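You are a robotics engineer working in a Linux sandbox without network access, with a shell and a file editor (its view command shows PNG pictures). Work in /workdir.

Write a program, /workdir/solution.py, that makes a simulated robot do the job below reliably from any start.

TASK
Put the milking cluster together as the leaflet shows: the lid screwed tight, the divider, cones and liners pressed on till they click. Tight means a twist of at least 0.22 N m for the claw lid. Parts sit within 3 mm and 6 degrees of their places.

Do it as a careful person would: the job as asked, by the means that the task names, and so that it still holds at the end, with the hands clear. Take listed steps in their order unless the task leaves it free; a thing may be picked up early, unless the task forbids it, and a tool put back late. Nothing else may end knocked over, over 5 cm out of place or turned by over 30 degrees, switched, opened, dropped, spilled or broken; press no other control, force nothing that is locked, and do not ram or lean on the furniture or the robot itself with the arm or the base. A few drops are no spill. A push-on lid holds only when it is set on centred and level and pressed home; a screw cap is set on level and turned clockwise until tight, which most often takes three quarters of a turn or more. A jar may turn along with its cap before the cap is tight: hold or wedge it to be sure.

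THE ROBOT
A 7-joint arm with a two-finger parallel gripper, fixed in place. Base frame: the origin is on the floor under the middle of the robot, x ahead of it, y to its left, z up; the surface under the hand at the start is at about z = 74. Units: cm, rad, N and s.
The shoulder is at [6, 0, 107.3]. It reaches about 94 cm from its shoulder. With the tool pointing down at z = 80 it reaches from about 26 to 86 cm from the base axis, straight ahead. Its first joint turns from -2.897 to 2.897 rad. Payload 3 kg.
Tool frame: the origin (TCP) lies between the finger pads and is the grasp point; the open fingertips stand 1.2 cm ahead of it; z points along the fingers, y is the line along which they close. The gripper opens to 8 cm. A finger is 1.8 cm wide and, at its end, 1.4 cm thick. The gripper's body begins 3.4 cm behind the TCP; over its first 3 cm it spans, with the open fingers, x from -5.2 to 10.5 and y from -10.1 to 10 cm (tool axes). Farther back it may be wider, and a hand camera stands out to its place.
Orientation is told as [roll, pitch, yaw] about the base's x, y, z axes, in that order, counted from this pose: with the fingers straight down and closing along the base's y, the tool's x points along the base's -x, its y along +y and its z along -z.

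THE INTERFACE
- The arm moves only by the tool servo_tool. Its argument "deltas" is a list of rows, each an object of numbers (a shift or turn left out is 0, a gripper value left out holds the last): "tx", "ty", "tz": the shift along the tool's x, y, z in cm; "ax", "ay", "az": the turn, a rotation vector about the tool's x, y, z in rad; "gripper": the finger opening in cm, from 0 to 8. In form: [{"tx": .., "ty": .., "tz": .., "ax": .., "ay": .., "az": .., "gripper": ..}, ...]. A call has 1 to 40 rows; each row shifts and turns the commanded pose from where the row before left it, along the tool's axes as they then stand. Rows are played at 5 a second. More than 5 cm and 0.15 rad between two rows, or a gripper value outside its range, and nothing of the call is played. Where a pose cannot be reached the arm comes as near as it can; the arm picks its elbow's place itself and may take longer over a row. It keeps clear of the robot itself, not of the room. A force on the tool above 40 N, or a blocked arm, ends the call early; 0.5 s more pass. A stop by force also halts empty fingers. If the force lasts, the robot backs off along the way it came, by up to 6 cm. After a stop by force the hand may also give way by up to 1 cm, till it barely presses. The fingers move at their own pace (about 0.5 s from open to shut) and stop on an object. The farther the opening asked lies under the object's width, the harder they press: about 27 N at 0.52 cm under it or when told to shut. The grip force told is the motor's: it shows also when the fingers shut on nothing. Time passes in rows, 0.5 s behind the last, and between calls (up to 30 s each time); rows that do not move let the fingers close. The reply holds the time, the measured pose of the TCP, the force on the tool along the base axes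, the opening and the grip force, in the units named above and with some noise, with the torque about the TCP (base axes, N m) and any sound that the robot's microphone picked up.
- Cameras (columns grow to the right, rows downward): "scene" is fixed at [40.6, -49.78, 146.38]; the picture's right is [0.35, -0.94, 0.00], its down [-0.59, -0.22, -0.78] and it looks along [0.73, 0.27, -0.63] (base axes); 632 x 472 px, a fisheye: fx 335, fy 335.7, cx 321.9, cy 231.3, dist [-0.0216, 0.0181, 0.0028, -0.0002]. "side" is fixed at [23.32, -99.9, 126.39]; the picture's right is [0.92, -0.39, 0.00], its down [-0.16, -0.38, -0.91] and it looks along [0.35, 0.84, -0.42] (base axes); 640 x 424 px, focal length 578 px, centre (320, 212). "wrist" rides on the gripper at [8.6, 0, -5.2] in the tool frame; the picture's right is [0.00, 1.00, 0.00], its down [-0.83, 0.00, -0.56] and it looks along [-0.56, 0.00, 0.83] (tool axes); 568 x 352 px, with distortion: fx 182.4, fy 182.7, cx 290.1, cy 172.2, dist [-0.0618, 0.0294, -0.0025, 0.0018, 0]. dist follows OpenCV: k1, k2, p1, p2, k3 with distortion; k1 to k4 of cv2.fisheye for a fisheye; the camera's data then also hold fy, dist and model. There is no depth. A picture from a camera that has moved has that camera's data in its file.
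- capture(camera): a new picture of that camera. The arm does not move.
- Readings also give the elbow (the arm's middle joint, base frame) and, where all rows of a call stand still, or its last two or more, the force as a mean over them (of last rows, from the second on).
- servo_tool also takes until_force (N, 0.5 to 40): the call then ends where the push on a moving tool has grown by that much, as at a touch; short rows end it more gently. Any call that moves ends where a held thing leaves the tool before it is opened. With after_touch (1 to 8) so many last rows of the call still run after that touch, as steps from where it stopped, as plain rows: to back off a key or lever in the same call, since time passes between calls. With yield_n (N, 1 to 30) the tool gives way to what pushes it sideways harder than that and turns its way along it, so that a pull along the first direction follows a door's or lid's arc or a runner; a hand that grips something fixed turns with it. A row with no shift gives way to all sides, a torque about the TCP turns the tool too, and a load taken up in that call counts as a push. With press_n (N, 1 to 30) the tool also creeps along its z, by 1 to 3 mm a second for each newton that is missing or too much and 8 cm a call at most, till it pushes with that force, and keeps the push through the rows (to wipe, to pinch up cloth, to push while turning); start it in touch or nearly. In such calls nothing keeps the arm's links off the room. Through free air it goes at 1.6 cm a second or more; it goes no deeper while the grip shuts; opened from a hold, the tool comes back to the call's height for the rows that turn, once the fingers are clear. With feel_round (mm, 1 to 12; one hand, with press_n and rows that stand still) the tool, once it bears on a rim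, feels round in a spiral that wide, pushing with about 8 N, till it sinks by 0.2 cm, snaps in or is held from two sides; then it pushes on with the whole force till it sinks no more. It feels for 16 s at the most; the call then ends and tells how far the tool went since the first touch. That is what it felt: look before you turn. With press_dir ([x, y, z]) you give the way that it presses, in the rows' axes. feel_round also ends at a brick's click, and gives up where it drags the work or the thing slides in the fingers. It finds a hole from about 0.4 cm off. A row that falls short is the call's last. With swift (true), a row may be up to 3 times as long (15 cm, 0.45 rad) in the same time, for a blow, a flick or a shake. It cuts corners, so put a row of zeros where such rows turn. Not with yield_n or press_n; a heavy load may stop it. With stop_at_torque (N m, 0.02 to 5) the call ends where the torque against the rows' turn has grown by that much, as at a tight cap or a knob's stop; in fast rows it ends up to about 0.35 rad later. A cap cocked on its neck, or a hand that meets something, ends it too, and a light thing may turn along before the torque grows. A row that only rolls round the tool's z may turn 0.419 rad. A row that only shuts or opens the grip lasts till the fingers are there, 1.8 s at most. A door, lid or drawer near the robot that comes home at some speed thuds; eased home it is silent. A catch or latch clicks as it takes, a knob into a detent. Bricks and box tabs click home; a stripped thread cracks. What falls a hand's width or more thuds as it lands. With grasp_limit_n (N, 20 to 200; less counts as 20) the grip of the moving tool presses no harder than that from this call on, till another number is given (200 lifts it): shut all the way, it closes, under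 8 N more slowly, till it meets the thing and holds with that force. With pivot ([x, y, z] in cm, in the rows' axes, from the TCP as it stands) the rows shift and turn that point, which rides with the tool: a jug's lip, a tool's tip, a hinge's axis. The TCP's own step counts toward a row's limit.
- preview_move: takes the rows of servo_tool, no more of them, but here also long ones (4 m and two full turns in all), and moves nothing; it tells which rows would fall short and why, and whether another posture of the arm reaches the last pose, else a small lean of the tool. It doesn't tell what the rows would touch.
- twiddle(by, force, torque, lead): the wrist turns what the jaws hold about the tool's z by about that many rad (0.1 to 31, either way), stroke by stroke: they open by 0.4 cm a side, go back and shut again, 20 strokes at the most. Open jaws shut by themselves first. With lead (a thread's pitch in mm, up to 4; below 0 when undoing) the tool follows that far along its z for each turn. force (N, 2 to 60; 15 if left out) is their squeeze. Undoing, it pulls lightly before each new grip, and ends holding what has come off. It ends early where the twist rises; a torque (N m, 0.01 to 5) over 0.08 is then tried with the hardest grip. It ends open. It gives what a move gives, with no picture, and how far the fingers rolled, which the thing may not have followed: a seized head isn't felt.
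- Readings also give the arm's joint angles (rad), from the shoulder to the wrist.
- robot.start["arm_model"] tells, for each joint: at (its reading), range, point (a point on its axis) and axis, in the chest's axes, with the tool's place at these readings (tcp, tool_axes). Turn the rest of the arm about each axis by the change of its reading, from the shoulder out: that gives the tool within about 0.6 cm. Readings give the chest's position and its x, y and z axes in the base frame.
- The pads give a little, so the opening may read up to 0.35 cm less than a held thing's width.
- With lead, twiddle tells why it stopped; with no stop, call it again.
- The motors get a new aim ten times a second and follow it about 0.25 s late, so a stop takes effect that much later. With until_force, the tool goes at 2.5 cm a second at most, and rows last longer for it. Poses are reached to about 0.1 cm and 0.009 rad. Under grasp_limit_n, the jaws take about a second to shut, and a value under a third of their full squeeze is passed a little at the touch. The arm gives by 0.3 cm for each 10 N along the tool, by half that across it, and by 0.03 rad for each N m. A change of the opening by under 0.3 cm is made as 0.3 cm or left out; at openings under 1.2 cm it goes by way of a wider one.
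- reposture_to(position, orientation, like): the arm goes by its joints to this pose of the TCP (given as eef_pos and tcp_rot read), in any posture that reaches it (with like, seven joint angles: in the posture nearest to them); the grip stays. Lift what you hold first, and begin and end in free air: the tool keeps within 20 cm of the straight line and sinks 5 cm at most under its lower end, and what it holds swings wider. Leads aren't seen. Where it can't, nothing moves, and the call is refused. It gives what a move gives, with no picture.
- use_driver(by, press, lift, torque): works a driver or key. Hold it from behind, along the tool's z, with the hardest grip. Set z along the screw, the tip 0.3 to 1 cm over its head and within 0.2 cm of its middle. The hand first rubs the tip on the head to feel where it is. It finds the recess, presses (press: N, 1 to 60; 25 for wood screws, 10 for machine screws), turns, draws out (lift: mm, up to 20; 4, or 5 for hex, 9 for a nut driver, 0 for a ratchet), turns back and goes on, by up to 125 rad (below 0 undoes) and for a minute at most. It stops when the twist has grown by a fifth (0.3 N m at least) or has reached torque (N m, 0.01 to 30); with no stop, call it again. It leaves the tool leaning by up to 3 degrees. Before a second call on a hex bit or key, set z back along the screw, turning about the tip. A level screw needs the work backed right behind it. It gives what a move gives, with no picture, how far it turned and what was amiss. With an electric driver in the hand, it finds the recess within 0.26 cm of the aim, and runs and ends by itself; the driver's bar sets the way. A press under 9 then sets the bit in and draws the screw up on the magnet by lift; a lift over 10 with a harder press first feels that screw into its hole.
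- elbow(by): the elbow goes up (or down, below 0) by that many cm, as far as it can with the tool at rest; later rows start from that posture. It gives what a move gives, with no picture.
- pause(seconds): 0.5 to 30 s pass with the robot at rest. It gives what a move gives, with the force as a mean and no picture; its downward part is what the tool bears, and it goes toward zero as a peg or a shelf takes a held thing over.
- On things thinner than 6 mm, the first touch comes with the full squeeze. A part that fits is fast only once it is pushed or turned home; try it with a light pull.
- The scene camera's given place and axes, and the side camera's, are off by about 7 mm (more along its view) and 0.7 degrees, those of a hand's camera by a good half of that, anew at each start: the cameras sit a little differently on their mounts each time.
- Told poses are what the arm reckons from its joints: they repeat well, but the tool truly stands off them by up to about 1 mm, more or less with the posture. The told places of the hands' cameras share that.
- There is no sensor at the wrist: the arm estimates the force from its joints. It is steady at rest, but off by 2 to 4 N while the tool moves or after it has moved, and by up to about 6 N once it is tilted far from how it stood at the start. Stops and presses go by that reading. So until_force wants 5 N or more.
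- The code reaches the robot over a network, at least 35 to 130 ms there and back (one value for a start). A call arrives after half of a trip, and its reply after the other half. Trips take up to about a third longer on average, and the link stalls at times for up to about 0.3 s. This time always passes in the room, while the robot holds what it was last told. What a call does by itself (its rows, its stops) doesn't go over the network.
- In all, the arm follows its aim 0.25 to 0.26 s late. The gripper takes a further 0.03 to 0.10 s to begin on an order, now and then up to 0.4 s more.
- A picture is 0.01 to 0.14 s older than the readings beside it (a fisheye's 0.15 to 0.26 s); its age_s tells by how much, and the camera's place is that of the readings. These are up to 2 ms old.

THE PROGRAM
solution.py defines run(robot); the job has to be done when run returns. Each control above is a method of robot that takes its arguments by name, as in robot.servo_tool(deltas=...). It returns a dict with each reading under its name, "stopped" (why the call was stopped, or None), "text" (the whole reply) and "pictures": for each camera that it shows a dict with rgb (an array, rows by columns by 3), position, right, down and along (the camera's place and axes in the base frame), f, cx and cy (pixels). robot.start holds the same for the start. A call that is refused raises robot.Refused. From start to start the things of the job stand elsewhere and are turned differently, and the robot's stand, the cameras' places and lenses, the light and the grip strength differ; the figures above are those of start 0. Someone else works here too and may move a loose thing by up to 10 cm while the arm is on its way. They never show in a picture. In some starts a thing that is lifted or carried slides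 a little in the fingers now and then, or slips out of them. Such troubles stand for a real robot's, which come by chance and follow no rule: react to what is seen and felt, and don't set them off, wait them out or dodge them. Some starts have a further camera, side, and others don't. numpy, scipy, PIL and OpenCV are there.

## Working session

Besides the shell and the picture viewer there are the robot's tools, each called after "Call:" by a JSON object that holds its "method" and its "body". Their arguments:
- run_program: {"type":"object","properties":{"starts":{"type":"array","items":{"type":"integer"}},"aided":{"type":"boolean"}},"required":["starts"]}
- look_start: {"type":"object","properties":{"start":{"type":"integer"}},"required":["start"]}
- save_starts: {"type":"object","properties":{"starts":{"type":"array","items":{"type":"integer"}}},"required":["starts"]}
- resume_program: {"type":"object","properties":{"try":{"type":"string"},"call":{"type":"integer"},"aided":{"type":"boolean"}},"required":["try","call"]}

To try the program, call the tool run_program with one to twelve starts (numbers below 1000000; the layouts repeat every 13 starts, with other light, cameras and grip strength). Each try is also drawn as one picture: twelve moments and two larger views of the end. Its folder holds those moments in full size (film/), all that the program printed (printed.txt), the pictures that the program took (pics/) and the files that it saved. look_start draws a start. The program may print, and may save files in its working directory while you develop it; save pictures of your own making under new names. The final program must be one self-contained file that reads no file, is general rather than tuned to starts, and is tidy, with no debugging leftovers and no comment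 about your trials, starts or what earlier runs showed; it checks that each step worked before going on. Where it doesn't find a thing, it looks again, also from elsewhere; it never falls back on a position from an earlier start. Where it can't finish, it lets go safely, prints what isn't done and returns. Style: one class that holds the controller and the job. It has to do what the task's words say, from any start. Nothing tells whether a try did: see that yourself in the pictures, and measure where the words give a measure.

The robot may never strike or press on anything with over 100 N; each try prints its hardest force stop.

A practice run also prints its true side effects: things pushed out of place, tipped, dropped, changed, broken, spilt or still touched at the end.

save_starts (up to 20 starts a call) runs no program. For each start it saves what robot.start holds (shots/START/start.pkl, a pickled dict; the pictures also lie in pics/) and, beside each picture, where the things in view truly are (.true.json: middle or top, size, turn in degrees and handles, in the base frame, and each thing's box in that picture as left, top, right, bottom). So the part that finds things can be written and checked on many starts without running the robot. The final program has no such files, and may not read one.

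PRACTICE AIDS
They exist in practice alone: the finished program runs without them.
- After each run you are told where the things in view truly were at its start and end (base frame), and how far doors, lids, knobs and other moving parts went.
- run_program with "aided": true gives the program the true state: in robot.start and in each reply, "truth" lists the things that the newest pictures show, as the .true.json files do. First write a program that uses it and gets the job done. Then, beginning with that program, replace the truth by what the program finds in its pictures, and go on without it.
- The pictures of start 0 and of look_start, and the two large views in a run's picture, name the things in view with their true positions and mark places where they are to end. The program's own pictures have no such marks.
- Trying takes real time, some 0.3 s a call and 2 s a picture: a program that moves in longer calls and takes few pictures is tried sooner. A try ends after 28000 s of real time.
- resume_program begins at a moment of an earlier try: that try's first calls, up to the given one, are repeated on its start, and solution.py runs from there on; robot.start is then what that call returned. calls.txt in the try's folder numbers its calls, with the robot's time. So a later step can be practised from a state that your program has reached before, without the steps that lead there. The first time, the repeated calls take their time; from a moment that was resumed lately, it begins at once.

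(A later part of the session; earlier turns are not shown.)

Call:
{"method": "run_program", "body": {"starts": [53,57,60,52,54,62,64], "aided": true}}

```text
start 53: the program ran to its end; ended at 1706 s after 1291 calls; force stops 0; side effects: none; picture: runs/031_start53/film.png
truly, at the start (base frame, cm): valve ball middle [59.7, 5.9, 75.0], turned -165.0 degrees; claw seal middle [78.0, 30.0, 75.8], turned -90.0 degrees; teat cup shell middle [78.3, -3.0, 79.9], turned 69.0 degrees; teat cup shell middle [46.6, -18.8, 79.9], turned -139.0 degrees; teat cup shell middle [67.5, -27.8, 79.9], turned -62.0 degrees; teat cup shell middle [57.6, -41.8, 79.9], turned 157.0 degrees; claw lid middle [92.0, 21.4, 76.0], turned -101.0 degrees; air divider middle [67.7, -14.1, 75.6], turned -45.0 degrees; amber sight cone middle [47.9, 22.2, 76.1], turned -16.0 degrees; teat cup liner middle [53.4, -3.9, 76.1], turned 93.0 degrees; amber sight cone middle [65.0, 20.9, 76.1], turned 88.0 degrees; teat cup liner middle [54.4, -17.3, 76.3], turned 75.0 degrees; amber sight cone middle [67.8, 12.5, 76.1], turned 119.0 degrees; teat cup liner middle [78.3, -14.3, 76.1], turned 114.0 degrees; amber sight cone middle [57.1, 22.7, 76.1], turned -120.0 degrees; teat cup liner middle [71.6, -55.5, 76.1], turned -165.0 degrees
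truly, at the end (base frame, cm): valve ball middle [67.0, -8.0, 77.2], turned -160.0 degrees; claw seal middle [67.0, -8.0, 78.7], turned -165.0 degrees; teat cup shell middle [60.0, -1.7, 86.4], turned -88.0 degrees; teat cup shell middle [72.8, -14.4, 86.4], turned -90.0 degrees; teat cup shell middle [72.9, -1.6, 86.4], turned -88.0 degrees; teat cup shell middle [60.1, -14.5, 86.4], turned -86.0 degrees; claw lid middle [67.0, -8.0, 80.9], turned 93.0 degrees; air divider middle [67.0, -8.0, 83.0], turned 0.0 degrees; amber sight cone middle [60.6, -14.4, 80.2], turned -71.0 degrees; teat cup liner middle [73.4, -14.4, 90.2], turned -121.0 degrees; amber sight cone middle [73.4, -14.4, 80.2], turned 74.0 degrees; teat cup liner middle [73.4, -1.6, 90.2], turned -137.0 degrees; amber sight cone middle [73.4, -1.6, 80.2], turned 115.0 degrees; teat cup liner middle [60.6, -1.7, 90.2], turned -175.0 degrees; amber sight cone middle [60.6, -1.6, 80.2], turned -177.0 degrees; teat cup liner middle [60.6, -14.4, 90.2], turned -149.0 degrees

start 57: the program ran to its end; ended at 1614 s after 1244 calls; force stops 0; side effects: none; picture: runs/031_start57/film.png
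truly, at the start (base frame, cm): valve ball middle [78.3, 3.6, 75.0], turned -169.0 degrees; claw seal middle [76.8, 31.2, 75.8], turned -85.0 degrees; teat cup shell middle [67.1, -27.2, 79.9], turned 171.0 degrees; teat cup shell middle [43.4, -25.5, 79.9], turned -160.0 degrees; teat cup shell middle [52.3, -11.3, 79.9], turned -124.0 degrees; teat cup shell middle [57.2, -53.3, 79.9], turned -75.0 degrees; claw lid middle [79.9, 11.9, 76.8], turned -116.0 degrees; air divider middle [67.3, 42.1, 75.1], turned 166.0 degrees; amber sight cone middle [53.7, 21.3, 76.1], turned -120.0 degrees; teat cup liner middle [79.3, -11.2, 76.2], turned -42.0 degrees; amber sight cone middle [42.3, -5.7, 76.1], turned 25.0 degrees; teat cup liner middle [83.9, -45.7, 76.1], turned -64.0 degrees; amber sight cone middle [62.7, 10.4, 76.1], turned 32.0 degrees; teat cup liner middle [66.3, -41.9, 76.1], turned -125.0 degrees; amber sight cone middle [67.5, 26.8, 76.1], turned -108.0 degrees; teat cup liner middle [53.2, -42.8, 76.1], turned -126.0 degrees
truly, at the end (base frame, cm): valve ball middle [67.1, -8.0, 77.2], turned 51.0 degrees; claw seal middle [77.2, 31.4, 75.8], turned -72.0 degrees; teat cup shell middle [72.8, -14.5, 86.4], turned -86.0 degrees; teat cup shell middle [60.1, -1.6, 86.4], turned -89.0 degrees; teat cup shell middle [72.9, -1.6, 86.4], turned -87.0 degrees; teat cup shell middle [60.0, -14.4, 86.4], turned -88.0 degrees; claw lid middle [67.0, -8.0, 80.9], turned 9.0 degrees; air divider middle [67.0, -8.0, 83.0], turned 90.0 degrees; amber sight cone middle [60.6, -1.6, 80.2], turned -135.0 degrees; teat cup liner middle [73.4, -14.4, 90.2], turned -135.0 degrees; amber sight cone middle [73.4, -14.4, 80.2], turned -68.0 degrees; teat cup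 liner middle [60.6, -14.4, 90.2], turned -43.0 degrees; amber sight cone middle [73.4, -1.6, 80.2], turned 2.0 degrees; teat cup liner middle [60.6, -1.6, 90.2], turned -87.0 degrees; amber sight cone middle [60.6, -14.4, 80.2], turned -47.0 degrees; teat cup liner middle [73.5, -1.6, 90.2], turned -108.0 degrees

start 60: the program ran to its end; ended at 1745 s after 1380 calls; force stops 0; side effects: none; picture: runs/031_start60/film.png
truly, at the start (base frame, cm): valve ball middle [70.3, 29.1, 75.0], turned 52.0 degrees; claw seal middle [78.0, 50.0, 75.8], turned -90.0 degrees; teat cup shell middle [66.1, -34.6, 79.9], turned -132.0 degrees; teat cup shell middle [57.7, -3.4, 79.9], turned 81.0 degrees; teat cup shell middle [48.5, -11.3, 79.9], turned 69.0 degrees; teat cup shell middle [58.4, -16.1, 79.9], turned 9.0 degrees; claw lid middle [57.5, 23.1, 76.3], turned 139.0 degrees; air divider middle [60.7, 42.6, 75.1], turned -117.0 degrees; amber sight cone middle [47.5, 33.1, 76.1], turned -63.0 degrees; teat cup liner middle [73.7, 8.4, 77.3], turned -47.0 degrees; amber sight cone middle [81.0, 20.7, 76.1], turned -151.0 degrees; teat cup liner middle [88.1, -25.1, 76.1], turned -36.0 degrees; amber sight cone middle [66.2, 63.6, 76.1], turned 84.0 degrees; teat cup liner middle [77.2, 1.5, 76.1], turned -134.0 degrees; amber sight cone middle [47.8, 49.2, 76.1], turned 92.0 degrees; teat cup liner middle [50.9, -25.9, 76.1], turned 177.0 degrees
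truly, at the end (base frame, cm): valve ball middle [67.1, 11.9, 77.2], turned 17.0 degrees; claw seal middle [67.0, 12.0, 78.7], turned -79.0 degrees; teat cup shell middle [60.0, 5.6, 86.4], turned -90.0 degrees; teat cup shell middle [72.8, 18.3, 86.4], turned -88.0 degrees; teat cup shell middle [60.0, 18.4, 86.4], turned -87.0 degrees; teat cup shell middle [72.8, 5.6, 86.4], turned -89.0 degrees; claw lid middle [67.0, 12.0, 80.9], turned -67.0 degrees; air divider middle [67.0, 12.0, 83.0], turned -180.0 degrees; amber sight cone middle [73.4, 5.6, 80.2], turned -88.0 degrees; teat cup liner middle [73.4, 18.3, 90.2], turned -107.0 degrees; amber sight cone middle [73.4, 18.4, 80.2], turned -177.0 degrees; teat cup liner middle [60.6, 5.6, 90.2], turned 120.0 degrees; amber sight cone middle [60.6, 5.6, 80.2], turned -5.0 degrees; teat cup liner middle [60.6, 18.4, 90.2], turned -59.0 degrees; amber sight cone middle [60.6, 18.4, 80.2], turned 88.0 degrees; teat cup liner middle [73.4, 5.6, 90.2], turned 165.0 degrees

start 52: the program ran to its end; ended at 1855 s after 1397 calls; force stops 0; side effects: none; picture: runs/031_start52/film.png
truly, at the start (base frame, cm): valve ball middle [47.2, 1.0, 75.0], turned -31.0 degrees; claw seal middle [77.7, 34.6, 75.8], turned -91.0 degrees; teat cup shell middle [64.7, -39.8, 79.9], turned 9.0 degrees; teat cup shell middle [64.4, -27.6, 79.9], turned 6.0 degrees; teat cup shell middle [60.6, -56.7, 79.9], turned 172.0 degrees; teat cup shell middle [88.1, -41.3, 79.9], turned 78.0 degrees; claw lid middle [59.2, 8.3, 76.0], turned 28.0 degrees; air divider middle [65.9, -20.2, 75.1], turned 21.0 degrees; amber sight cone middle [59.8, 20.1, 76.1], turned -70.0 degrees; teat cup liner middle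 [88.4, -33.3, 76.2], turned 29.0 degrees; amber sight cone middle [78.3, 7.8, 76.1], turned -77.0 degrees; teat cup liner middle [60.4, -5.6, 79.3], turned 79.0 degrees; amber sight cone middle [87.5, 24.0, 76.1], turned -6.0 degrees; teat cup liner middle [51.8, -23.9, 76.1], turned 109.0 degrees; amber sight cone middle [63.7, 33.6, 76.1], turned -38.0 degrees; teat cup liner middle [51.4, -40.3, 76.1], turned -81.0 degrees
truly, at the end (base frame, cm): valve ball middle [66.9, -8.0, 77.2], turned -76.0 degrees; claw seal middle [67.0, -8.0, 78.7], turned -167.0 degrees; teat cup shell middle [72.9, -14.4, 86.4], turned -90.0 degrees; teat cup shell middle [72.9, -1.6, 86.4], turned -90.0 degrees; teat cup shell middle [60.0, -1.6, 86.4], turned -91.0 degrees; teat cup shell middle [60.1, -14.3, 86.4], turned -106.0 degrees; claw lid middle [67.0, -8.0, 80.9], turned 175.0 degrees; air divider middle [67.0, -8.0, 83.0], turned -1.0 degrees; amber sight cone middle [73.4, -14.4, 80.2], turned -102.0 degrees; teat cup liner middle [60.6, -14.5, 90.2], turned 144.0 degrees; amber sight cone middle [73.4, -1.6, 80.2], turned -114.0 degrees; teat cup liner middle [60.6, -1.6, 90.2], turned 78.0 degrees; amber sight cone middle [60.6, -1.6, 80.2], turned -46.0 degrees; teat cup liner middle [73.4, -1.6, 90.2], turned -121.0 degrees; amber sight cone middle [60.6, -14.4, 80.2], turned -78.0 degrees; teat cup liner middle [73.4, -14.4, 90.2], turned -83.0 degrees

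start 54: the program ran to its end; ended at 1585 s after 1245 calls; force stops 0; side effects: none; picture: runs/031_start54/film.png
truly, at the start (base frame, cm): valve ball middle [73.8, 47.9, 75.0], turned -179.0 degrees; claw seal middle [78.0, 40.0, 75.8], turned -90.0 degrees; teat cup shell middle [78.4, 2.0, 79.9], turned 64.0 degrees; teat cup shell middle [61.5, -17.3, 79.9], turned 5.0 degrees; teat cup shell middle [44.3, -5.1, 79.9], turned -72.0 degrees; teat cup shell middle [63.4, -33.5, 79.9], turned -160.0 degrees; claw lid middle [77.4, 12.0, 76.3], turned -132.0 degrees; air divider middle [66.5, 7.4, 75.6], turned -24.0 degrees; amber sight cone middle [48.5, 17.3, 76.1], turned -80.0 degrees; teat cup liner middle [69.0, -19.3, 76.1], turned -84.0 degrees; amber sight cone middle [51.2, 29.1, 76.1], turned -102.0 degrees; teat cup liner middle [55.3, 0.9, 76.1], turned 62.0 degrees; amber sight cone middle [52.4, 7.6, 76.1], turned -57.0 degrees; teat cup liner middle [51.2, -32.3, 76.1], turned 147.0 degrees; amber sight cone middle [57.5, 33.9, 76.1], turned 177.0 degrees; teat cup liner middle [82.0, -35.1, 76.3], turned 138.0 degrees
truly, at the end (base frame, cm): valve ball middle [67.1, 2.0, 77.2], turned 165.0 degrees; claw seal middle [67.0, 2.0, 78.7], turned -100.0 degrees; teat cup shell middle [60.0, 8.4, 86.4], turned -90.0 degrees; teat cup shell middle [72.8, 8.4, 86.4], turned -88.0 degrees; teat cup shell middle [72.8, -4.4, 86.4], turned -92.0 degrees; teat cup shell middle [60.0, -4.4, 86.4], turned -88.0 degrees; claw lid middle [67.0, 2.0, 80.9], turned 46.0 degrees; air divider middle [67.0, 2.0, 83.0], turned 1.0 degrees; amber sight cone middle [73.4, -4.4, 80.2], turned -138.0 degrees; teat cup liner middle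 [60.6, 8.4, 90.2], turned -109.0 degrees; amber sight cone middle [60.6, 8.4, 80.2], turned -110.0 degrees; teat cup liner middle [73.4, 8.4, 90.2], turned -157.0 degrees; amber sight cone middle [73.4, 8.4, 80.2], turned -98.0 degrees; teat cup liner middle [73.4, -4.4, 90.2], turned 156.0 degrees; amber sight cone middle [60.6, -4.4, 80.2], turned 116.0 degrees; teat cup liner middle [60.6, -4.3, 90.2], turned 146.0 degrees

start 62: the program ran to its end; ended at 4719 s after 2824 calls; force stops 0; side effects: none; picture: runs/031_start62/film.png
truly, at the start (base frame, cm): valve ball middle [60.8, 46.4, 75.0], turned 60.0 degrees; claw seal middle [77.6, 45.3, 75.8], turned -87.0 degrees; teat cup shell middle [66.7, -25.0, 79.9], turned -74.0 degrees; teat cup shell middle [55.8, 2.5, 79.9], turned -68.0 degrees; teat cup shell middle [62.8, -35.0, 79.9], turned -43.0 degrees; teat cup shell middle [82.3, -45.9, 79.9], turned 9.0 degrees; claw lid middle [67.6, 15.7, 76.5], turned -172.0 degrees; air divider middle [80.4, 4.2, 75.1], turned 41.0 degrees; amber sight cone middle [51.7, 26.9, 76.1], turned -90.0 degrees; teat cup liner middle [62.1, -10.7, 76.1], turned -162.0 degrees; amber sight cone middle [44.8, 43.7, 76.1], turned -32.0 degrees; teat cup liner middle [65.6, -43.8, 76.1], turned 46.0 degrees; amber sight cone middle [66.1, 54.0, 76.1], turned -52.0 degrees; teat cup liner middle [54.0, -38.6, 76.1], turned -108.0 degrees; amber sight cone middle [63.5, 40.1, 76.1], turned -83.0 degrees; teat cup liner middle [55.8, -26.7, 76.1], turned 167.0 degrees
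truly, at the end (base frame, cm): valve ball middle [66.9, 7.0, 77.2], turned 50.0 degrees; claw seal middle [67.1, 7.0, 78.7], turned -40.0 degrees; teat cup shell middle [49.5, -13.9, 79.9], turned -94.0 degrees; teat cup shell middle [53.6, 37.9, 79.9], turned -63.0 degrees; teat cup shell middle [64.4, 31.8, 79.9], turned 59.0 degrees; teat cup shell middle [82.3, -45.9, 79.9], turned 9.0 degrees; claw lid middle [67.0, 7.0, 80.9], turned -6.0 degrees; air divider middle [67.0, 7.0, 83.0], turned 91.0 degrees; amber sight cone middle [73.4, 13.4, 80.2], turned -138.0 degrees; teat cup liner middle [46.0, 51.2, 76.1], turned 67.0 degrees; amber sight cone middle [60.6, 13.4, 80.2], turned -42.0 degrees; teat cup liner middle [65.6, -43.8, 76.1], turned 46.0 degrees; amber sight cone middle [102.5, 35.6, 75.7], turned -107.0 degrees; teat cup liner middle [46.3, -43.9, 76.1], turned -4.0 degrees; amber sight cone middle [73.4, 0.6, 80.2], turned -127.0 degrees; teat cup liner middle [50.1, 24.3, 76.1], turned -14.0 degrees

start 64: the program ran to its end; ended at 1464 s after 1109 calls; force stops 0; side effects: none; picture: runs/031_start64/film.png
truly, at the start (base frame, cm): valve ball middle [58.4, 29.5, 75.0], turned 113.0 degrees; claw seal middle [68.2, 44.6, 75.8], turned -76.0 degrees; teat cup shell middle [51.3, -2.7, 79.9], turned -147.0 degrees; teat cup shell middle [45.2, -11.4, 79.9], turned 175.0 degrees; teat cup shell middle [64.0, -45.1, 79.9], turned -127.0 degrees; teat cup shell middle [67.1, -22.1, 79.9], turned -58.0 degrees; claw lid middle [61.4, 19.5, 76.0], turned 171.0 degrees; air divider middle [65.0, 10.2, 75.6], turned 132.0 degrees; amber sight cone middle [46.1, 41.7, 76.1], turned 72.0 degrees; teat cup liner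 middle [68.0, -32.5, 76.1], turned 50.0 degrees; amber sight cone middle [50.6, 16.4, 76.1], turned -85.0 degrees; teat cup liner middle [71.1, 0.8, 79.3], turned -158.0 degrees; amber sight cone middle [85.2, 30.4, 76.1], turned 28.0 degrees; teat cup liner middle [86.1, -35.2, 76.3], turned 150.0 degrees; amber sight cone middle [75.5, 17.0, 76.1], turned 117.0 degrees; teat cup liner middle [82.2, -48.8, 76.1], turned 16.0 degrees
truly, at the end (base frame, cm): valve ball middle [66.9, 2.1, 77.2], turned 128.0 degrees; claw seal middle [67.0, 2.0, 78.7], turned -148.0 degrees; teat cup shell middle [72.9, 8.5, 86.4], turned -95.0 degrees; teat cup shell middle [60.0, 8.4, 86.4], turned -90.0 degrees; teat cup shell middle [60.0, -4.3, 86.4], turned -92.0 degrees; teat cup shell middle [72.8, -4.4, 86.4], turned -89.0 degrees; claw lid middle [67.0, 2.0, 80.9], turned -29.0 degrees; air divider middle [67.0, 2.0, 83.0], turned 92.0 degrees; amber sight cone middle [60.6, -4.4, 80.2], turned 93.0 degrees; teat cup liner middle [73.4, 8.4, 90.2], turned -144.0 degrees; amber sight cone middle [73.4, -4.4, 80.2], turned -144.0 degrees; teat cup liner middle [73.4, -4.3, 90.2], turned -159.0 degrees; amber sight cone middle [60.6, 8.4, 80.2], turned -13.0 degrees; teat cup liner middle [60.6, -4.3, 90.2], turned -76.0 degrees; amber sight cone middle [73.4, 8.4, 80.2], turned 106.0 degrees; teat cup liner middle [60.6, 8.4, 90.2], turned -140.0 degrees
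```

```bash
cd /workdir; cat lg.sh; grep -n -i "seal" runs/031_start57/log.txt | cut -c1-220 | head -40; grep -n "TROUBLE\|HEARD\|END\|Not done\|assembled" runs/031_start57/log.txt | cut -c1-200 | head -20
```

```text
#!/bin/sh
# lg.sh RUN [grep pattern] [max lines] [width]
d=$(ls -d /workdir/runs/*$1* | tail -1); grep -E "${2:-.}" $d/log.txt | head -${3:-80} | cut -c1-${4:-200}
18:  92 c70 p18   found seal [76.87 31.23 75.8 ] t0 y0 e0.98 c1.00 m1.47
39: 207 c139 p27 plan seal [76.87 31.23 75.8 ] t0 y0 e0.98 c1.00 m1.47 seat cost 1.3 w0.4 d0.8 lean0 tilt0 []
40: 215 c145 p28   track seal [76.84 31.23 75.8 ] t0 y0 e0.86 c0.97 m1.47 shift 0.03 turn 0.0 | true-est [-0.04 -0.03  0.  ] tilt 0 yaw -85
41: 222 c151 p29   track seal [76.83 31.25 75.8 ] t0 y0 e0.65 c0.89 m1.47 shift 0.03 turn 0.0 | true-est [-0.03 -0.05  0.  ] tilt 0 yaw -85
43: 234 c161 p29 TROUBLE the seal slipped out [74.04 31.13 74.  ] p [74.04, 31.13, 83.43] F [0.8, 1.6, -0.6] g 0.0/24.7 stopped in row 7: the held thing left the tool; the commanded pose is   
44: 252 c176 p32   on seat? seal [67.56 -8.12 79.28] t7 y180 e0.75 c0.35 m0.00
54: 292 c208 p35   inspect seal [66.97 -8.01 78.56] t5 y180 e0.60 c0.09 m0.00 [-0.08 -0.03 -0.14] | true-est [10.13 39.41 -2.76] tilt 0 yaw -72
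55: 314 c227 p38   inspect seal [66.99 -8.   78.55] t5 y180 e0.63 c0.05 m0.00 [-0.07 -0.02 -0.15] | true-est [10.11 39.4  -2.75] tilt 0 yaw -72
65: 356 c262 p41   inspect seal [67.   -7.99 78.47] t4 y180 e0.60 c0.07 m0.00 [-0.06 -0.01 -0.23] | true-est [10.1  39.39 -2.67] tilt 0 yaw -72
66: 379 c281 p44   inspect seal [67.02 -7.97 78.5 ] t2 y180 e0.73 c0.04 m0.00 [-0.04  0.   -0.2 ] | true-est [10.08 39.37 -2.7 ] tilt 0 yaw -72
43: 234 c161 p29 TROUBLE the seal slipped out [74.04 31.13 74.  ] p [74.04, 31.13, 83.43] F [0.8, 1.6, -0.6] g 0.0/24.7 stopped in row 7: the held thing left the tool; the commanded pose is   
373:1613 c1244 p141 The cluster is assembled.
374:1613 c1244 p141 END 1613.7
```

```bash
cd /workdir; for s in 52 64 53 60 54; do echo == $s; grep -n "inspect shell\|TROUBLE\|HEARD\|END\|Not done\|assembled" runs/031_start$s/log.txt | cut -c1-200 | head -24; done
```

```text
== 52
116: 582 c411 p54 TROUBLE the cone is not where it was [59.89 20.08 76.15] p [59.91, 20.12, 81.37] F [0.3, -0.5, 1.5] g 4.71/0.0   
208: 866 c646 p77   inspect shell [73.45 -1.73 86.4 ] t0 y178 e0.75 c0.75 m1.11 n25 [ 0.01 -0.01 -0.  ] | true-est [-0.1   0.01 -0.  ] tilt 0 yaw -89
209: 886 c662 p80   inspect shell [73.46 -1.73 86.41] t0 y178 e0.79 c0.79 m1.11 n44 [ 0.03 -0.02  0.01] | true-est [-0.11  0.02 -0.01] tilt 0 yaw -89
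229: 955 c719 p86   inspect shell [ 73.43 -14.52  86.42] t0 y178 e0.79 c0.79 m1.08 n22 [ 0.01 -0.    0.02] | true-est [-0.08  0.1  -0.02] tilt 0 yaw -90
230: 975 c735 p89   inspect shell [ 73.44 -14.53  86.42] t0 y179 e0.79 c0.79 m1.08 n36 [ 0.01 -0.02  0.02] | true-est [-0.09  0.12 -0.02] tilt 0 yaw -90
249:1045 c789 p95   inspect shell [60.62 -1.7  86.35] t0 y177 e0.74 c0.74 m1.02 n27 [-0.02  0.01 -0.05] | true-est [-0.07  0.07  0.05] tilt 0 yaw -93
250:1065 c805 p98   inspect shell [60.63 -1.71 86.38] t0 y177 e0.79 c0.79 m1.02 n53 [-0.01 -0.01 -0.02] | true-est [-0.08  0.08  0.02] tilt 0 yaw -93
255:1103 c835 p101   inspect shell [60.64 -1.69 86.35] t0 y180 e0.75 c0.75 m1.02 n24 [-0.    0.01 -0.05] | true-est [0.02 0.09 0.05] tilt 0 yaw -90
256:1123 c851 p104   inspect shell [60.66 -1.7  86.37] t0 y179 e0.78 c0.78 m1.02 n49 [ 0.02  0.   -0.03] | true-est [-0.01  0.09  0.03] tilt 0 yaw -90
259:1130 c856 p105 TROUBLE the shell has moved [ 87.44 -41.28  79.9 ] p [82.18, -37.79, 90.35] F [-0.3, 2.2, 1.7] g 6.29/0.1   
285:1263 c963 p119   inspect shell [ 60.66 -14.49  86.43] t0 y176 e0.74 c0.74 m1.05 n35 [0.03 0.01 0.03] | true-est [-0.01  0.05 -0.04] tilt 0 yaw -95
290:1301 c993 p122   inspect shell [ 60.64 -14.5   86.45] t0 y178 e0.77 c0.77 m1.05 n31 [ 0.01 -0.    0.05] | true-est [ 0.01  0.08 -0.05] tilt 0 yaw -90
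354:1575 c1193 p141 TROUBLE the hand did not get to its place [ 83.68 -34.64  81.97] p [81.52, -33.94, 86.38] F [0.1, 0.6, 0.0] g 4.69/0.0 stopped in row 1: the arm was blocked (forearm on something o
357:1606 c1216 p145 TROUBLE the hand did not get to its place [ 83.68 -34.61  81.99] p [81.57, -33.99, 85.74] F [0.1, 0.6, 0.8] g 4.69/0.1 stopped in row 1: the arm was blocked (forearm on something o
361:1643 c1244 p151 TROUBLE the hand did not get to its place [ 83.98 -34.52  82.02] p [82.21, -33.71, 84.75] F [-1.2, 0.2, -0.5] g 4.69/0.1 stopped in row 2: the arm was blocked; the commanded pose i
391:1854 c1397 p169 The cluster is assembled.
392:1854 c1397 p169 END 1854.5
== 64
194: 780 c581 p70   inspect shell [73.48  8.47 86.4 ] t0 y177 e0.87 c0.87 m1.10 n33 [-0.04  0.    0.  ] | true-est [-0.03 -0.1  -0.  ] tilt 0 yaw -94
213: 842 c635 p76   inspect shell [73.46 -4.27 86.46] t0 y-179 e0.90 c0.90 m1.14 n38 [-0.05  0.07  0.06] | true-est [-0.11 -0.12 -0.06] tilt 0 yaw -89
233: 910 c694 p82   inspect shell [60.67  8.48 86.4 ] t0 y-176 e0.79 c0.79 m0.99 n40 [-0.05  0.01  0.  ] | true-est [-0.02 -0.05 -0.  ] tilt 0 yaw -86
238: 946 c723 p85   inspect shell [60.68  8.48 86.39] t0 y-179 e0.85 c0.85 m0.99 n38 [-0.04  0.01 -0.01] | true-est [-0.03 -0.07  0.01] tilt 0 yaw -90
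257:1015 c779 p91   inspect shell [60.65 -4.36 86.44] t0 y178 e0.88 c0.88 m1.15 n36 [-0.06 -0.03  0.04] | true-est [-0.   -0.07 -0.04] tilt 0 yaw -92
345:1464 c1109 p122 The cluster is assembled.
346:1464 c1109 p122 END 1464.1
== 53
61: 354 c244 p38 TROUBLE the hand did not get to its place [91.4  21.52 75.64] p [92.06, 21.51, 77.16] F [4.0, -2.1, -2.6] g 8.0/0.1 stopped in row 1: the arm was blocked (forearm on something outside
73: 429 c301 p47 TROUBLE the shell has moved [77.82 -2.71 79.9 ] p [77.81, -2.77, 92.31] F [1.4, -0.7, -1.7] g 6.28/0.1   
222: 972 c718 p89   inspect shell [73.35 -1.56 86.43] t0 y176 e0.89 c0.89 m1.02 n29 [-0.08 -0.    0.03] | true-est [-0.   -0.08 -0.02] tilt 0 yaw -92
223: 992 c734 p92   inspect shell [73.36 -1.56 86.42] t0 y176 e0.84 c0.84 m1.02 n64 [-0.07 -0.    0.02] | true-est [-0.01 -0.08 -0.02] tilt 0 yaw -92
228:1030 c764 p95   inspect shell [73.41 -1.59 86.43] t0 y-176 e0.88 c0.88 m1.02 n27 [-0.02 -0.04  0.03] | true-est [-0.06 -0.07 -0.03] tilt 0 yaw -88
229:1050 c780 p98   inspect shell [73.42 -1.58 86.41] t0 y-178 e0.83 c0.83 m1.02 n62 [-0.01 -0.02  0.01] | true-est [-0.07 -0.1  -0.01] tilt 0 yaw -88
249:1119 c837 p104   inspect shell [ 73.47 -14.33  86.4 ] t0 y-171 e0.86 c0.86 m0.97 n31 [0.05 0.02 0.  ] | true-est [-0.02 -0.08 -0.01] tilt 0 yaw -81
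254:1154 c865 p107   inspect shell [ 73.46 -14.33  86.4 ] t0 y180 e0.86 c0.86 m0.97 n35 [ 0.04  0.03 -0.  ] | true-est [-0.11 -0.07  0.  ] tilt 0 yaw -90
274:1227 c925 p113   inspect shell [60.63 -1.5  86.39] t0 y173 e0.81 c0.81 m1.07 n41 [-0.    0.04 -0.01] | true-est [ 0.02 -0.17  0.01] tilt 0 yaw -95
279:1265 c954 p116   inspect shell [60.64 -1.48 86.41] t0 y180 e0.84 c0.84 m1.07 n36 [0.01 0.06 0.01] | true-est [ 0.01 -0.12 -0.01] tilt 0 yaw -87
298:1332 c1008 p122   inspect shell [ 60.59 -14.32  86.45] t0 y-178 e0.89 c0.89 m1.01 n41 [-0.03  0.03  0.05] | true-est [-0.04 -0.06 -0.05] tilt 0 yaw -86
380:1706 c1291 p147 The cluster is assembled.
381:1706 c1291 p147 END 1706.3
== 60
214: 840 c659 p80   inspect shell [73.42 18.34 86.41] t0 y172 e0.76 c0.76 m1.16 n29 [-0.03  0.06  0.01] | true-est [ 0.03 -0.01 -0.01] tilt 0 yaw -95
215: 859 c675 p83   inspect shell [73.42 18.33 86.43] t0 y172 e0.82 c0.82 m1.16 n44 [-0.03  0.05  0.03] | true-est [ 0.03 -0.01 -0.03] tilt 0 yaw -95
220: 893 c702 p86   inspect shell [73.34 18.22 86.41] t0 y-180 e0.86 c0.86 m1.16 n30 [-0.11 -0.06  0.01] | true-est [ 0.01  0.08 -0.01] tilt 0 yaw -87
221: 912 c718 p89   inspect shell [73.34 18.22 86.42] t0 y-180 e0.87 c0.87 m1.16 n50 [-0.11 -0.05  0.02] | true-est [ 0.01  0.08 -0.02] tilt 0 yaw -87
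240: 975 c771 p95   inspect shell [73.36  5.48 86.44] t0 y175 e0.90 c0.90 m1.17 n9 [-0.07  0.01  0.04] | true-est [-0.01  0.07 -0.04] tilt 0 yaw -93
241: 994 c787 p98   inspect shell [73.37  5.48 86.42] t0 y176 e0.86 c0.86 m1.17 n31 [-0.05  0.01  0.02] | true-est [-0.02  0.08 -0.02] tilt 0 yaw -93
246:1033 c820 p101   inspect shell [73.32  5.53 86.42] t0 y-178 e0.87 c0.87 m1.17 n21 [-0.1   0.06  0.02] | true-est [ 0.03  0.08 -0.02] tilt 0 yaw -89
247:1052 c836 p104   inspect shell [73.32  5.54 86.41] t0 y-179 e0.84 c0.84 m1.17 n48 [-0.1   0.07  0.01] | true-est [ 0.03  0.07 -0.  ] tilt 0 yaw -89
266:1115 c889 p110   inspect shell [60.61 18.34 86.4 ] t0 y173 e0.86 c0.86 m1.05 n33 [-0.04  0.04  0.  ] | true-est [ 0.03 -0.01 -0.  ] tilt 0 yaw -95
271:1147 c914 p113   inspect shell [60.59 18.37 86.29] t0 y-178 e0.70 c0.70 m1.05 n35 [-0.06  0.07 -0.11] | true-est [-0.03  0.06  0.11] tilt 0 yaw -87
290:1213 c970 p119   inspect shell [60.64  5.53 86.43] t0 y173 e0.86 c0.86 m1.16 n20 [0.02 0.03 0.03] | true-est [ 0.01  0.01 -0.03] tilt 0 yaw -94
291:1232 c986 p122   inspect shell [60.67  5.54 86.42] t0 y175 e0.86 c0.86 m1.16 n43 [0.04 0.04 0.02] | true-est [-0.02  0.01 -0.02] tilt 0 yaw -94
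295:1270 c1017 p125   inspect shell [60.57  5.56 86.41] t0 y-177 e0.82 c0.82 m1.16 n27 [-0.06  0.06  0.01] | true-est [-0.02  0.07 -0.01] tilt 0 yaw -87
296:1289 c1033 p128   inspect shell [60.59  5.57 86.41] t0 y-177 e0.82 c0.82 m1.16 n47 [-0.03  0.07  0.01] | true-est [-0.04  0.07 -0.  ] tilt 0 yaw -87
301:1326 c1063 p131   inspect shell [60.55  5.51 86.43] t0 y179 e0.85 c0.85 m1.16 n21 [-0.07  0.01  0.03] | true-est [-0.    0.08 -0.03] tilt 0 yaw -91
302:1345 c1079 p134   inspect shell [60.57  5.52 86.43] t0 y179 e0.84 c0.84 m1.16 n42 [-0.06  0.02  0.03] | true-est [-0.02  0.07 -0.02] tilt 0 yaw -91
386:1745 c1380 p160 The cluster is assembled.
387:1745 c1380 p160 END 1745.0
== 54
61: 345 c253 p38 TROUBLE the lid is not where it was [77.3  11.81 76.45] p [77.39, 11.83, 79.36] F [0.7, 0.5, 0.5] g 8.01/0.0   
201: 826 c648 p78   inspect shell [73.42  8.32 86.36] t0 y176 e0.74 c0.74 m1.12 n35 [ 0.02  0.04 -0.04] | true-est [0.03 0.04 0.04] tilt 0 yaw -91
205: 862 c678 p81   inspect shell [73.33  8.34 86.38] t0 y-179 e0.85 c0.85 m1.12 n29 [-0.07  0.06 -0.02] | true-est [0.02 0.07 0.02] tilt 0 yaw -88
206: 882 c694 p84   inspect shell [73.32  8.33 86.4 ] t0 y-178 e0.84 c0.84 m1.12 n56 [-0.08  0.06  0.  ] | true-est [ 0.03  0.08 -0.  ] tilt 0 yaw -88
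225: 946 c749 p90   inspect shell [73.39 -4.5  86.34] t1 y177 e0.76 c0.76 m1.09 n26 [ 0.03  0.02 -0.06] | true-est [-0.04  0.07  0.05] tilt 0 yaw -91
226: 965 c765 p93   inspect shell [73.38 -4.5  86.4 ] t0 y178 e0.74 c0.74 m1.09 n51 [ 0.02  0.03 -0.  ] | true-est [-0.03  0.08  0.  ] tilt 0 yaw -91
245:1032 c822 p99   inspect shell [60.53  8.35 86.35] t0 y173 e0.77 c0.77 m1.15 n27 [-0.07  0.03 -0.05] | true-est [ 0.01 -0.01  0.04] tilt 0 yaw -95
246:1051 c838 p102   inspect shell [60.53  8.35 86.41] t0 y175 e0.79 c0.79 m1.15 n39 [-0.07  0.03  0.01] | true-est [ 0.02  0.01 -0.01] tilt 0 yaw -95
251:1088 c867 p105   inspect shell [60.5   8.37 86.36] t0 y-179 e0.72 c0.72 m1.15 n33 [-0.09  0.05 -0.04] | true-est [0.05 0.04 0.04] tilt 0 yaw -90
270:1151 c920 p111   inspect shell [60.5  -4.44 86.41] t0 y-176 e0.84 c0.84 m1.15 n34 [-0.06  0.04  0.01] | true-est [ 0.05  0.08 -0.01] tilt 0 yaw -85
273:1186 c949 p114   inspect shell [60.47 -4.42 86.43] t0 y-179 e0.83 c0.83 m1.15 n36 [-0.09  0.06  0.03] | true-est [ 0.09  0.03 -0.03] tilt 0 yaw -89
356:1584 c1245 p140 The cluster is assembled.
357:1584 c1245 p140 END 1584.9
```

```bash
cd /workdir; cat src/kin.py src/shapes.py src/fit.py
```

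```text
import numpy as np
import cv2
from types import SimpleNamespace as Record
from scipy import ndimage
from scipy.spatial.transform import Rotation

UP = np.array([0.0, 0.0, 1.0])
TOOL_DOWN = np.diag([-1.0, 1.0, -1.0])


def turn(vector):
    return Rotation.from_rotvec(vector).as_matrix()


def pose(position, rotation=np.eye(3)):
    out = np.eye(4)
    out[:3, :3], out[:3, 3] = rotation, position
    return out


def apply(frame, points):
    return np.asarray(points, float) @ frame[:3, :3].T + frame[:3, 3]


def inverse(frame):
    return pose(-frame[:3, :3].T @ frame[:3, 3], frame[:3, :3].T)


def unit(vector):
    return vector / (np.linalg.norm(vector, axis=-1, keepdims=True) + 1e-12)


def wrapped(angle, period=2 * np.pi):
    return (angle + period / 2) % period - period / 2


def forward(arm, joints):
    """Link frames (n, 8, 4, 4) for rows of joint angles; the last frame is the tool's."""
    joints = np.atleast_2d(joints)
    frames = np.empty((len(joints), 8, 4, 4))
    chain = np.eye(4)
    for i in range(7):
        angle = (joints[:, i] - arm.at[i])[:, None, None]
        cross = np.cross(np.eye(3), arm.axes[i])
        step = np.tile(np.eye(4), (len(joints), 1, 1))
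        step[:, :3, :3] += np.sin(angle) * cross + (1 - np.cos(angle)) * cross @ cross
        step[:, :3, 3] = arm.points[i] - step[:, :3, :3] @ arm.points[i]
        frames[:, i] = chain = chain @ step
    frames[:, 7] = chain @ arm.tool
    return frames


def solve_joints(arm, goals, seeds=None, rounds=40):
    """Damped least squares towards tool poses, with the elbow kept up; gives joints and who arrived."""
    joints = np.array(np.broadcast_to(natural_joints(arm, goals) if seeds is None else seeds, (len(goals), 7)))
    ease = np.array([1, 1, 0.25, 1, 1, 1, 1.0])
    middle = (arm.low[6] + arm.high[6]) / 2
    for count in range(rounds):
        frames = forward(arm, joints)
        tool = frames[:, 7]
        spin = Rotation.from_matrix(goals[:, :3, :3] @ tool[:, :3, :3].transpose(0, 2, 1)).as_rotvec()
        error = np.hstack([(goals[:, :3, 3] - tool[:, :3, 3]) / 30, spin])
        if np.abs(error).max(initial=0) < 1e-4:
            break
        axes = np.einsum('nkij,kj->nki', frames[:, :7, :3, :3], arm.axes)
        points = np.einsum('nkij,kj->nki', frames[:, :7, :3, :3], arm.points) + frames[:, :7, :3, 3]
        jacobian = np.concatenate([np.cross(axes, tool[:, None, :3, 3] - points) / 30, axes], 2)
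        jacobian = (jacobian * ease[:, None]).transpose(0, 2, 1)
        gram = jacobian @ jacobian.transpose(0, 2, 1) + 1e-3 * np.eye(6)
        step = ease * np.einsum('nik,ni->nk', jacobian, np.linalg.solve(gram, error[..., None])[..., 0])
        joints += step * np.minimum(1, 0.5 / (np.abs(step).max(1, keepdims=True) + 1e-9))
        roll = wrapped(joints[:, 6] - middle) + middle
        joints = np.clip(joints, arm.low, arm.high)
        if seeds is None and count < rounds / 2:
            joints[:, 6] = roll
    return joints, (np.abs(error).max(1) < 2e-3) & (np.abs(joints[:, 6] - middle) <= arm.high[6] - middle + 1e-6)


def make_arm(start):
    model, chest = start['arm_model'], np.array(start['chest position'])
    limits = np.array(model['range'])
    low, high = limits[:, 0] + 0.15, limits[:, 1] - 0.15
    low[3] = 0.56
    tool = Rotation.from_matrix(np.array(model['tool_axes']).T).as_matrix()
    return Record(at=np.array(model['at']), axes=unit(np.array(model['axis'])), low=low, high=high,
                  points=np.array(model['point']) + chest, tool=pose(np.array(model['tcp']) + chest, tool))


def natural_joints(arm, goals):
    """Elbow-up first guesses for tool poses."""
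    wrist = goals[:, :3, 3] - 20 * goals[:, :3, 2] - arm.points[0]
    bearing = np.arctan2(wrist[:, 1], wrist[:, 0])
    yaw = np.arctan2(goals[:, 1, 1] - goals[:, 0, 0], goals[:, 0, 1] + goals[:, 1, 0]) - np.pi / 2
    joints = np.tile([0, 0.6, 0, 1.8, 0, 0.8, 0], (len(goals), 1))
    joints[:, 0], joints[:, 6] = bearing, bearing - yaw
    return joints


# ---------------------------------------------------------------- shapes

def turned(profile, frame=np.eye(4), facets=24):
    """A solid of revolution; the (radius, height) profile runs up the outside and down the inside."""
    angles = np.arange(facets) * 2 * np.pi / facets
    return Record(profile=np.array(profile, float), frame=frame, half=None,
                  section=np.c_[np.cos(angles), np.sin(angles)])


def block(low, high, frame=np.eye(4)):
    half = (np.array(high, float) - low) / 2
    return Record(profile=np.array([(0, -half[2]), (1, -half[2]), (1, half[2]), (0, half[2])]),
                  frame=frame @ pose(low + half), half=half,
                  section=np.array([(1, 1), (-1, 1), (-1, -1), (1, -1)]) * half[:2])


def swing(start, end):
    """The shortest turn that takes one direction to another."""
    axis = np.cross(start, end)
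    size = np.linalg.norm(axis)
    return turn((axis / size if size > 1e-9 else np.array([1.0, 0, 0])) * np.arctan2(size, np.dot(start, end)))


def rod(start, end, radius):
    along = np.array(end, float) - start
    length = np.linalg.norm(along)
    return turned([(0, 0), (radius, 0), (radius, length), (0, length)], pose(start, swing(UP, along / length)), 12)


def piece_distance(piece, points):
    local = apply(np.linalg.inv(piece.frame), points)
    if piece.half is not None:
        over = np.abs(local) - piece.half
        return np.linalg.norm(np.maximum(over, 0), axis=-1) + np.minimum(over.max(-1), 0)
    r, z = np.hypot(local[..., 0], local[..., 1]), local[..., 2]
    nearest, inside = np.full(r.shape, np.inf), np.zeros(r.shape, bool)
    for (r0, z0), (r1, z1) in zip(piece.profile, np.roll(piece.profile, -1, 0)):
        if r0 or r1:
            share = np.clip(((r - r0) * (r1 - r0) + (z - z0) * (z1 - z0)) / ((r1 - r0) ** 2 + (z1 - z0) ** 2), 0, 1)
            nearest = np.minimum(nearest, np.hypot(r - r0 - share * (r1 - r0), z - z0 - share * (z1 - z0)))
            if z0 != z1:
                inside ^= ((z0 > z) != (z1 > z)) & (r < r0 + (z - z0) * (r1 - r0) / (z1 - z0))
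    return np.where(inside, -nearest, nearest)


def piece_edges(piece, spacing):
    """Points on the mesh's edges: place, direction, the two faces' normals, and whether it is a crease."""
    profile, section = piece.profile, piece.section
    corners = np.dstack([profile[:, :1] * section[:, 0], profile[:, :1] * section[:, 1],
                         profile[:, 1:] + 0 * section[:, 0]])
    corners = apply(piece.frame, corners)
    beside, above = np.roll(corners, -1, 1), np.roll(corners, -1, 0)
    normals = unit(np.cross(np.roll(beside, -1, 0) - corners, above - beside))
    rows = []
    for ends, others in ((beside, np.roll(normals, 1, 0)), (above, np.roll(normals, 1, 1))):
        for j, i in np.ndindex(corners.shape[:2]):
            along = ends[j, i] - corners[j, i]
            length, fold = np.linalg.norm(along), normals[j, i] @ others[j, i]
            if length > 1e-6 and abs(fold) < 0.9999 and normals[j, i].any():
                count = int(np.ceil(length / spacing))
                rows += [(*corners[j, i] + along * (k + 0.5) / count, *along / length,
                          *normals[j, i], *others[j, i], fold < 0.8) for k in range(count)]
    return np.array(rows)


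def make_shape(pieces, spacing=0.6, cell=0.2, drawn=None):
    """Edges for fitting to pictures and a grid of signed distances for sight lines and clearances."""
    round_ = pieces[0].half is None
    everything = [piece_edges(piece, 0.15 if round_ and k else spacing) for k, piece in enumerate(pieces)]
    low, high = np.vstack(everything)[:, :3].min(0), np.vstack(everything)[:, :3].max(0)
    origin = low - 6 * cell
    grid = np.indices(((high - low) / cell + 14).astype(int)).transpose(1, 2, 3, 0) * cell + origin
    field = np.min([piece_distance(piece, grid) for piece in pieces], 0).astype(np.float32)
    edges = np.vstack(everything[:drawn])
    return Record(field=field, origin=origin, cell=cell, middle=(low + high) / 2, low=low, high=high,
                  reach=np.linalg.norm(high - low) / 2, points=edges[:, :3], along=edges[:, 3:6],
                  left=edges[:, 6:9], right=edges[:, 9:12], crease=edges[:, 12] > 0, round=round_,
                  piece=np.concatenate([np.full(len(rows), k) for k, rows in enumerate(everything[:drawn])]))


def distance(shape, points):
    """Signed distance from points, given in the shape's frame, to its surface."""
    index = (points - shape.origin) / shape.cell
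    within = np.clip(index, 0, np.array(shape.field.shape) - 1)
    value = ndimage.map_coordinates(shape.field, within.reshape(-1, 3).T, order=1).reshape(points.shape[:-1])
    beyond = np.linalg.norm(index - within, axis=-1) * shape.cell
    return np.where(beyond > 0, np.sqrt(value ** 2 + beyond * (beyond + 10 * shape.cell)), value)


# ---------------------------------------------------------------- pictures

def make_view(picture, tool, opening):
    axes = Rotation.from_matrix(np.array([picture['right'], picture['down'], picture['along']]).T).as_matrix()
    rgb = np.asarray(picture['rgb'], np.float32)
    view = Record(told=pose(picture['position'], axes), tool=tool, rgb=rgb, tone=np.sqrt(rgb + 8),
                  focal=np.array([picture['f'], picture.get('fy', picture['f'])]),
                  centre=np.array([picture['cx'], picture['cy']]),
                  lens=np.r_[picture.get('dist', []), np.zeros(5)][:5], opening=opening)
    view.camera = view.told
    view.free = free_of_hand(view)
    return view


def project(view, points, camera=None):
    camera = view.camera if camera is None else camera
    local = (points - camera[:3, 3]) @ camera[:3, :3]
    depth = np.maximum(local[..., 2], 0.3 * np.abs(local[..., :2]).max(-1) + 1e-6)
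    x, y = local[..., 0] / depth, local[..., 1] / depth
    k1, k2, p1, p2, k3 = view.lens
    r2 = x * x + y * y
    gain = 1 + r2 * (k1 + r2 * (k2 + r2 * k3))
    bent = np.stack([x * gain + 2 * p1 * x * y + p2 * (r2 + 2 * x * x),
                     y * gain + p1 * (r2 + 2 * y * y) + 2 * p2 * x * y], -1)
    return bent * view.focal + view.centre


def free_of_hand(view):
    """1 where the picture is not covered by the hand itself."""
    height, width = view.rgb.shape[:2]
    free = np.ones((height, width), np.uint8)
    boxes = [((-3, 2.6), (y, y + 4), (-8, -3.5)) for y in range(-10, 10, 4)]
    gap = view.opening / 2
    for side in (-1, 1):
        boxes += [((-1.0, 1.0), (side * gap, side * (gap + 1.5)), (-1.0, 1.2)),
                  ((-1.0, 1.0), (side * (gap + 0.3), side * (gap + 2.1)), (-2.2, -1.0)),
                  ((-1.1, 1.1), (side * (gap + 0.3), side * (gap + 2.8)), (-4.0, -2.2))]
    for box in boxes:
        corners = np.array(np.meshgrid(*box)).reshape(3, -1).T
        outline = project(view, apply(view.tool, corners)).round().astype(np.int32)
        cv2.fillConvexPoly(free, cv2.convexHull(outline), 0)
    free[:2], free[:, :2], free[:, -2:], free[int(height * 0.87):] = 0, 0, 0, 0
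    return cv2.erode(free, np.ones((3, 3), np.uint8)).astype(np.float32)


def sample(image, pixels):
    flat = pixels.reshape(-1, 2).astype(np.float32)
    count = len(flat)
    padded = np.resize(flat, (count // 1024 + 1, 1024, 2)) if count else np.zeros((1, 1024, 2), np.float32)
    values = cv2.remap(image, padded, None, cv2.INTER_LINEAR, borderValue=0)
    return values.reshape(-1, *image.shape[2:])[:count].reshape(pixels.shape[:-1] + image.shape[2:])


def hidden(points, eye, things):
    """Which points are out of sight from the eye, behind any of the things."""
    covered = np.zeros(len(points), bool)
    lengths = np.linalg.norm(eye - points, axis=1)
    for thing in things:
        back = inverse(thing.pose)
        starts = apply(back, points)
        rays = (apply(back, eye) - starts) / lengths[:, None] + 1e-9
        walls = (np.array([thing.shape.low, thing.shape.high])[:, None] - starts) / rays
        first, last = np.maximum(walls.min(0).max(1), 0.25), np.minimum(walls.max(0).min(1), lengths)
        near = np.flatnonzero((last > first) & ~covered)
        if len(near):
            steps = np.linspace(first[near], last[near], int((last - first)[near].max() / thing.shape.cell / 1.3) + 3)
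            covered[near] = distance(thing.shape, starts[near] + steps[..., None] * rays[near]).min(0) < -0.05
    return covered


def outline(thing, view, others=(), only=True):
    """The thing's edge points that show in the view, with their pixels and outward normals."""
    shape = thing.shape
    eye = view.camera[:3, 3]
    sight = apply(inverse(thing.pose), eye) - shape.points
    left, right = (shape.left * sight).sum(1) > 0, (shape.right * sight).sum(1) > 0
    index = np.flatnonzero(((left != right) | (shape.crease & left & right)) & only)
    pixels = project(view, apply(thing.pose, shape.points[index]))
    index = index[sample(view.free, pixels) > 0.99]
    index = index[~hidden(apply(thing.pose, shape.points[index]), eye, [thing, *others])]
    points = shape.points[index]
    pixels, onward, outward = (project(view, apply(thing.pose, points + 0.02 * step))
                               for step in (0, shape.along[index], shape.left[index] + shape.right[index]))
    normals = unit((onward - pixels)[:, ::-1] * (1, -1))
    normals *= np.where((normals * (outward - pixels)).sum(1) < 0, -1, 1)[:, None]
    return Record(thing=thing, view=view, points=points, pixels=pixels, normals=normals,
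                  rim=(left != right)[index], nipple=(shape.piece[index] > 0) & shape.round)


def find_edges(line, reach):
    """Looks along each normal for the picture's edge; adds its place and how clear it is."""
    offsets = np.arange(-reach - 1.5, reach + 1.6, 0.5)
    across = line.pixels[:, None] + offsets[:, None] * line.normals[:, None]
    aside = 0.8 * line.normals[:, None, ::-1] * (1, -1)
    tones = sum(sample(line.view.tone, across + k * aside) for k in (-1, 0, 1)) / 3
    slope = np.linalg.norm(tones[:, 2:] - tones[:, :-2], axis=-1)
    peak = (slope[:, 1:-1] >= slope[:, :-2]) & (slope[:, 1:-1] >= slope[:, 2:])
    merit = peak * np.minimum(slope[:, 1:-1], 1.5 + 0.2 * slope[:, 1:-1]) * np.exp(-(offsets[2:-2] / reach) ** 2)
    best, each = merit.argmax(1), np.arange(len(merit))
    before, top, after = (slope[each, best + k] for k in range(3))
    shift = offsets[best + 2] + 0.25 * np.clip((before - after) / np.minimum(before - 2 * top + after, -1e-6), -1, 1)
    line.found, line.shift = line.pixels + shift[:, None] * line.normals, shift
    line.clear = np.clip((top - 0.3) / 0.9, 0, 1) * (merit[each, best] > 0) * (sample(line.view.free, line.found) > 0.99)
    return line


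def nudged(frame, change, about=np.zeros(3)):
    """A frame shifted and turned by a small change, both in the outer axes, about a point of its own."""
    rotation = turn(change[3:]) @ frame[:3, :3]
    return pose(apply(frame, about) + change[:3] - rotation @ about, rotation)


def edge_rows(line, camera=False):
    """Misfits of a line's points, and their derivatives by a nudge of the thing (and of the camera)."""
    thing, view = line.thing, line.view
    world = apply(thing.pose, line.points)
    pixels = project(view, world)
    slope = np.stack([((project(view, world + 0.01 * axis) - pixels) * line.normals).sum(1) / 0.01
                      for axis in np.eye(3)], 1)
    by_thing = np.hstack([slope, np.cross(world - apply(thing.pose, thing.shape.middle), slope)])
    if thing.shape.round:
        by_thing[:, 3:] -= np.outer(by_thing[:, 3:] @ thing.pose[:3, 2] * ~line.nipple, thing.pose[:3, 2])
    axes = view.told[:3, :3]
    by_camera = -np.hstack([slope @ axes, np.cross(world - view.camera[:3, 3], slope) @ axes])
    return ((pixels - line.found) * line.normals).sum(1), by_thing, by_camera


def mount_camera(views, mount):
    for view in views:
        view.camera = view.told @ pose(mount[:3], turn(mount[3:]))


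def fit(things, views, reaches=(5, 3, 2, 1.5), others=(), mount=None):
    """Moves the things (and the camera's mount, if given) until their edges lie on the pictures' edges.

    Each thing's `slack` tells how far each of its six freedoms may be expected to move."""
    size = 6 * len(things) + 6
    moved = np.zeros(size)
    stiffness = np.r_[np.concatenate([thing.slack for thing in things]), [0.5] * 3, [0.01] * 3] ** -2.0
    if mount is None:
        stiffness[-6:] = 1e12
    else:
        moved[-6:] = mount
    for reach in reaches:
        lines = [(k, find_edges(outline(thing, view, [o for o in (*things, *others) if o is not thing]), reach))
                 for k, thing in enumerate(things) for view in views]
        for _ in range(3):
            normal, pull = np.diag(stiffness), -stiffness * moved
            for k, line in lines:
                misfit, by_thing, by_camera = edge_rows(line)
                weight = line.clear * np.where(line.rim, 1, 0.6) / (1 + (misfit / (0.3 * reach)) ** 2)
                rows = np.hstack([by_thing, by_camera])
                place = np.r_[6 * k:6 * k + 6, size - 6:size]
                normal[np.ix_(place, place)] += rows.T @ (rows * weight[:, None])
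                pull[place] -= rows.T @ (weight * misfit)
            step = np.linalg.solve(normal, pull)
            moved += step
            for k, thing in enumerate(things):
                thing.pose = nudged(thing.pose, step[6 * k:6 * k + 6], thing.shape.middle)
            if mount is not None:
                mount[:] = moved[-6:]
                mount_camera(views, mount)
    return [line for _, line in lines]
```

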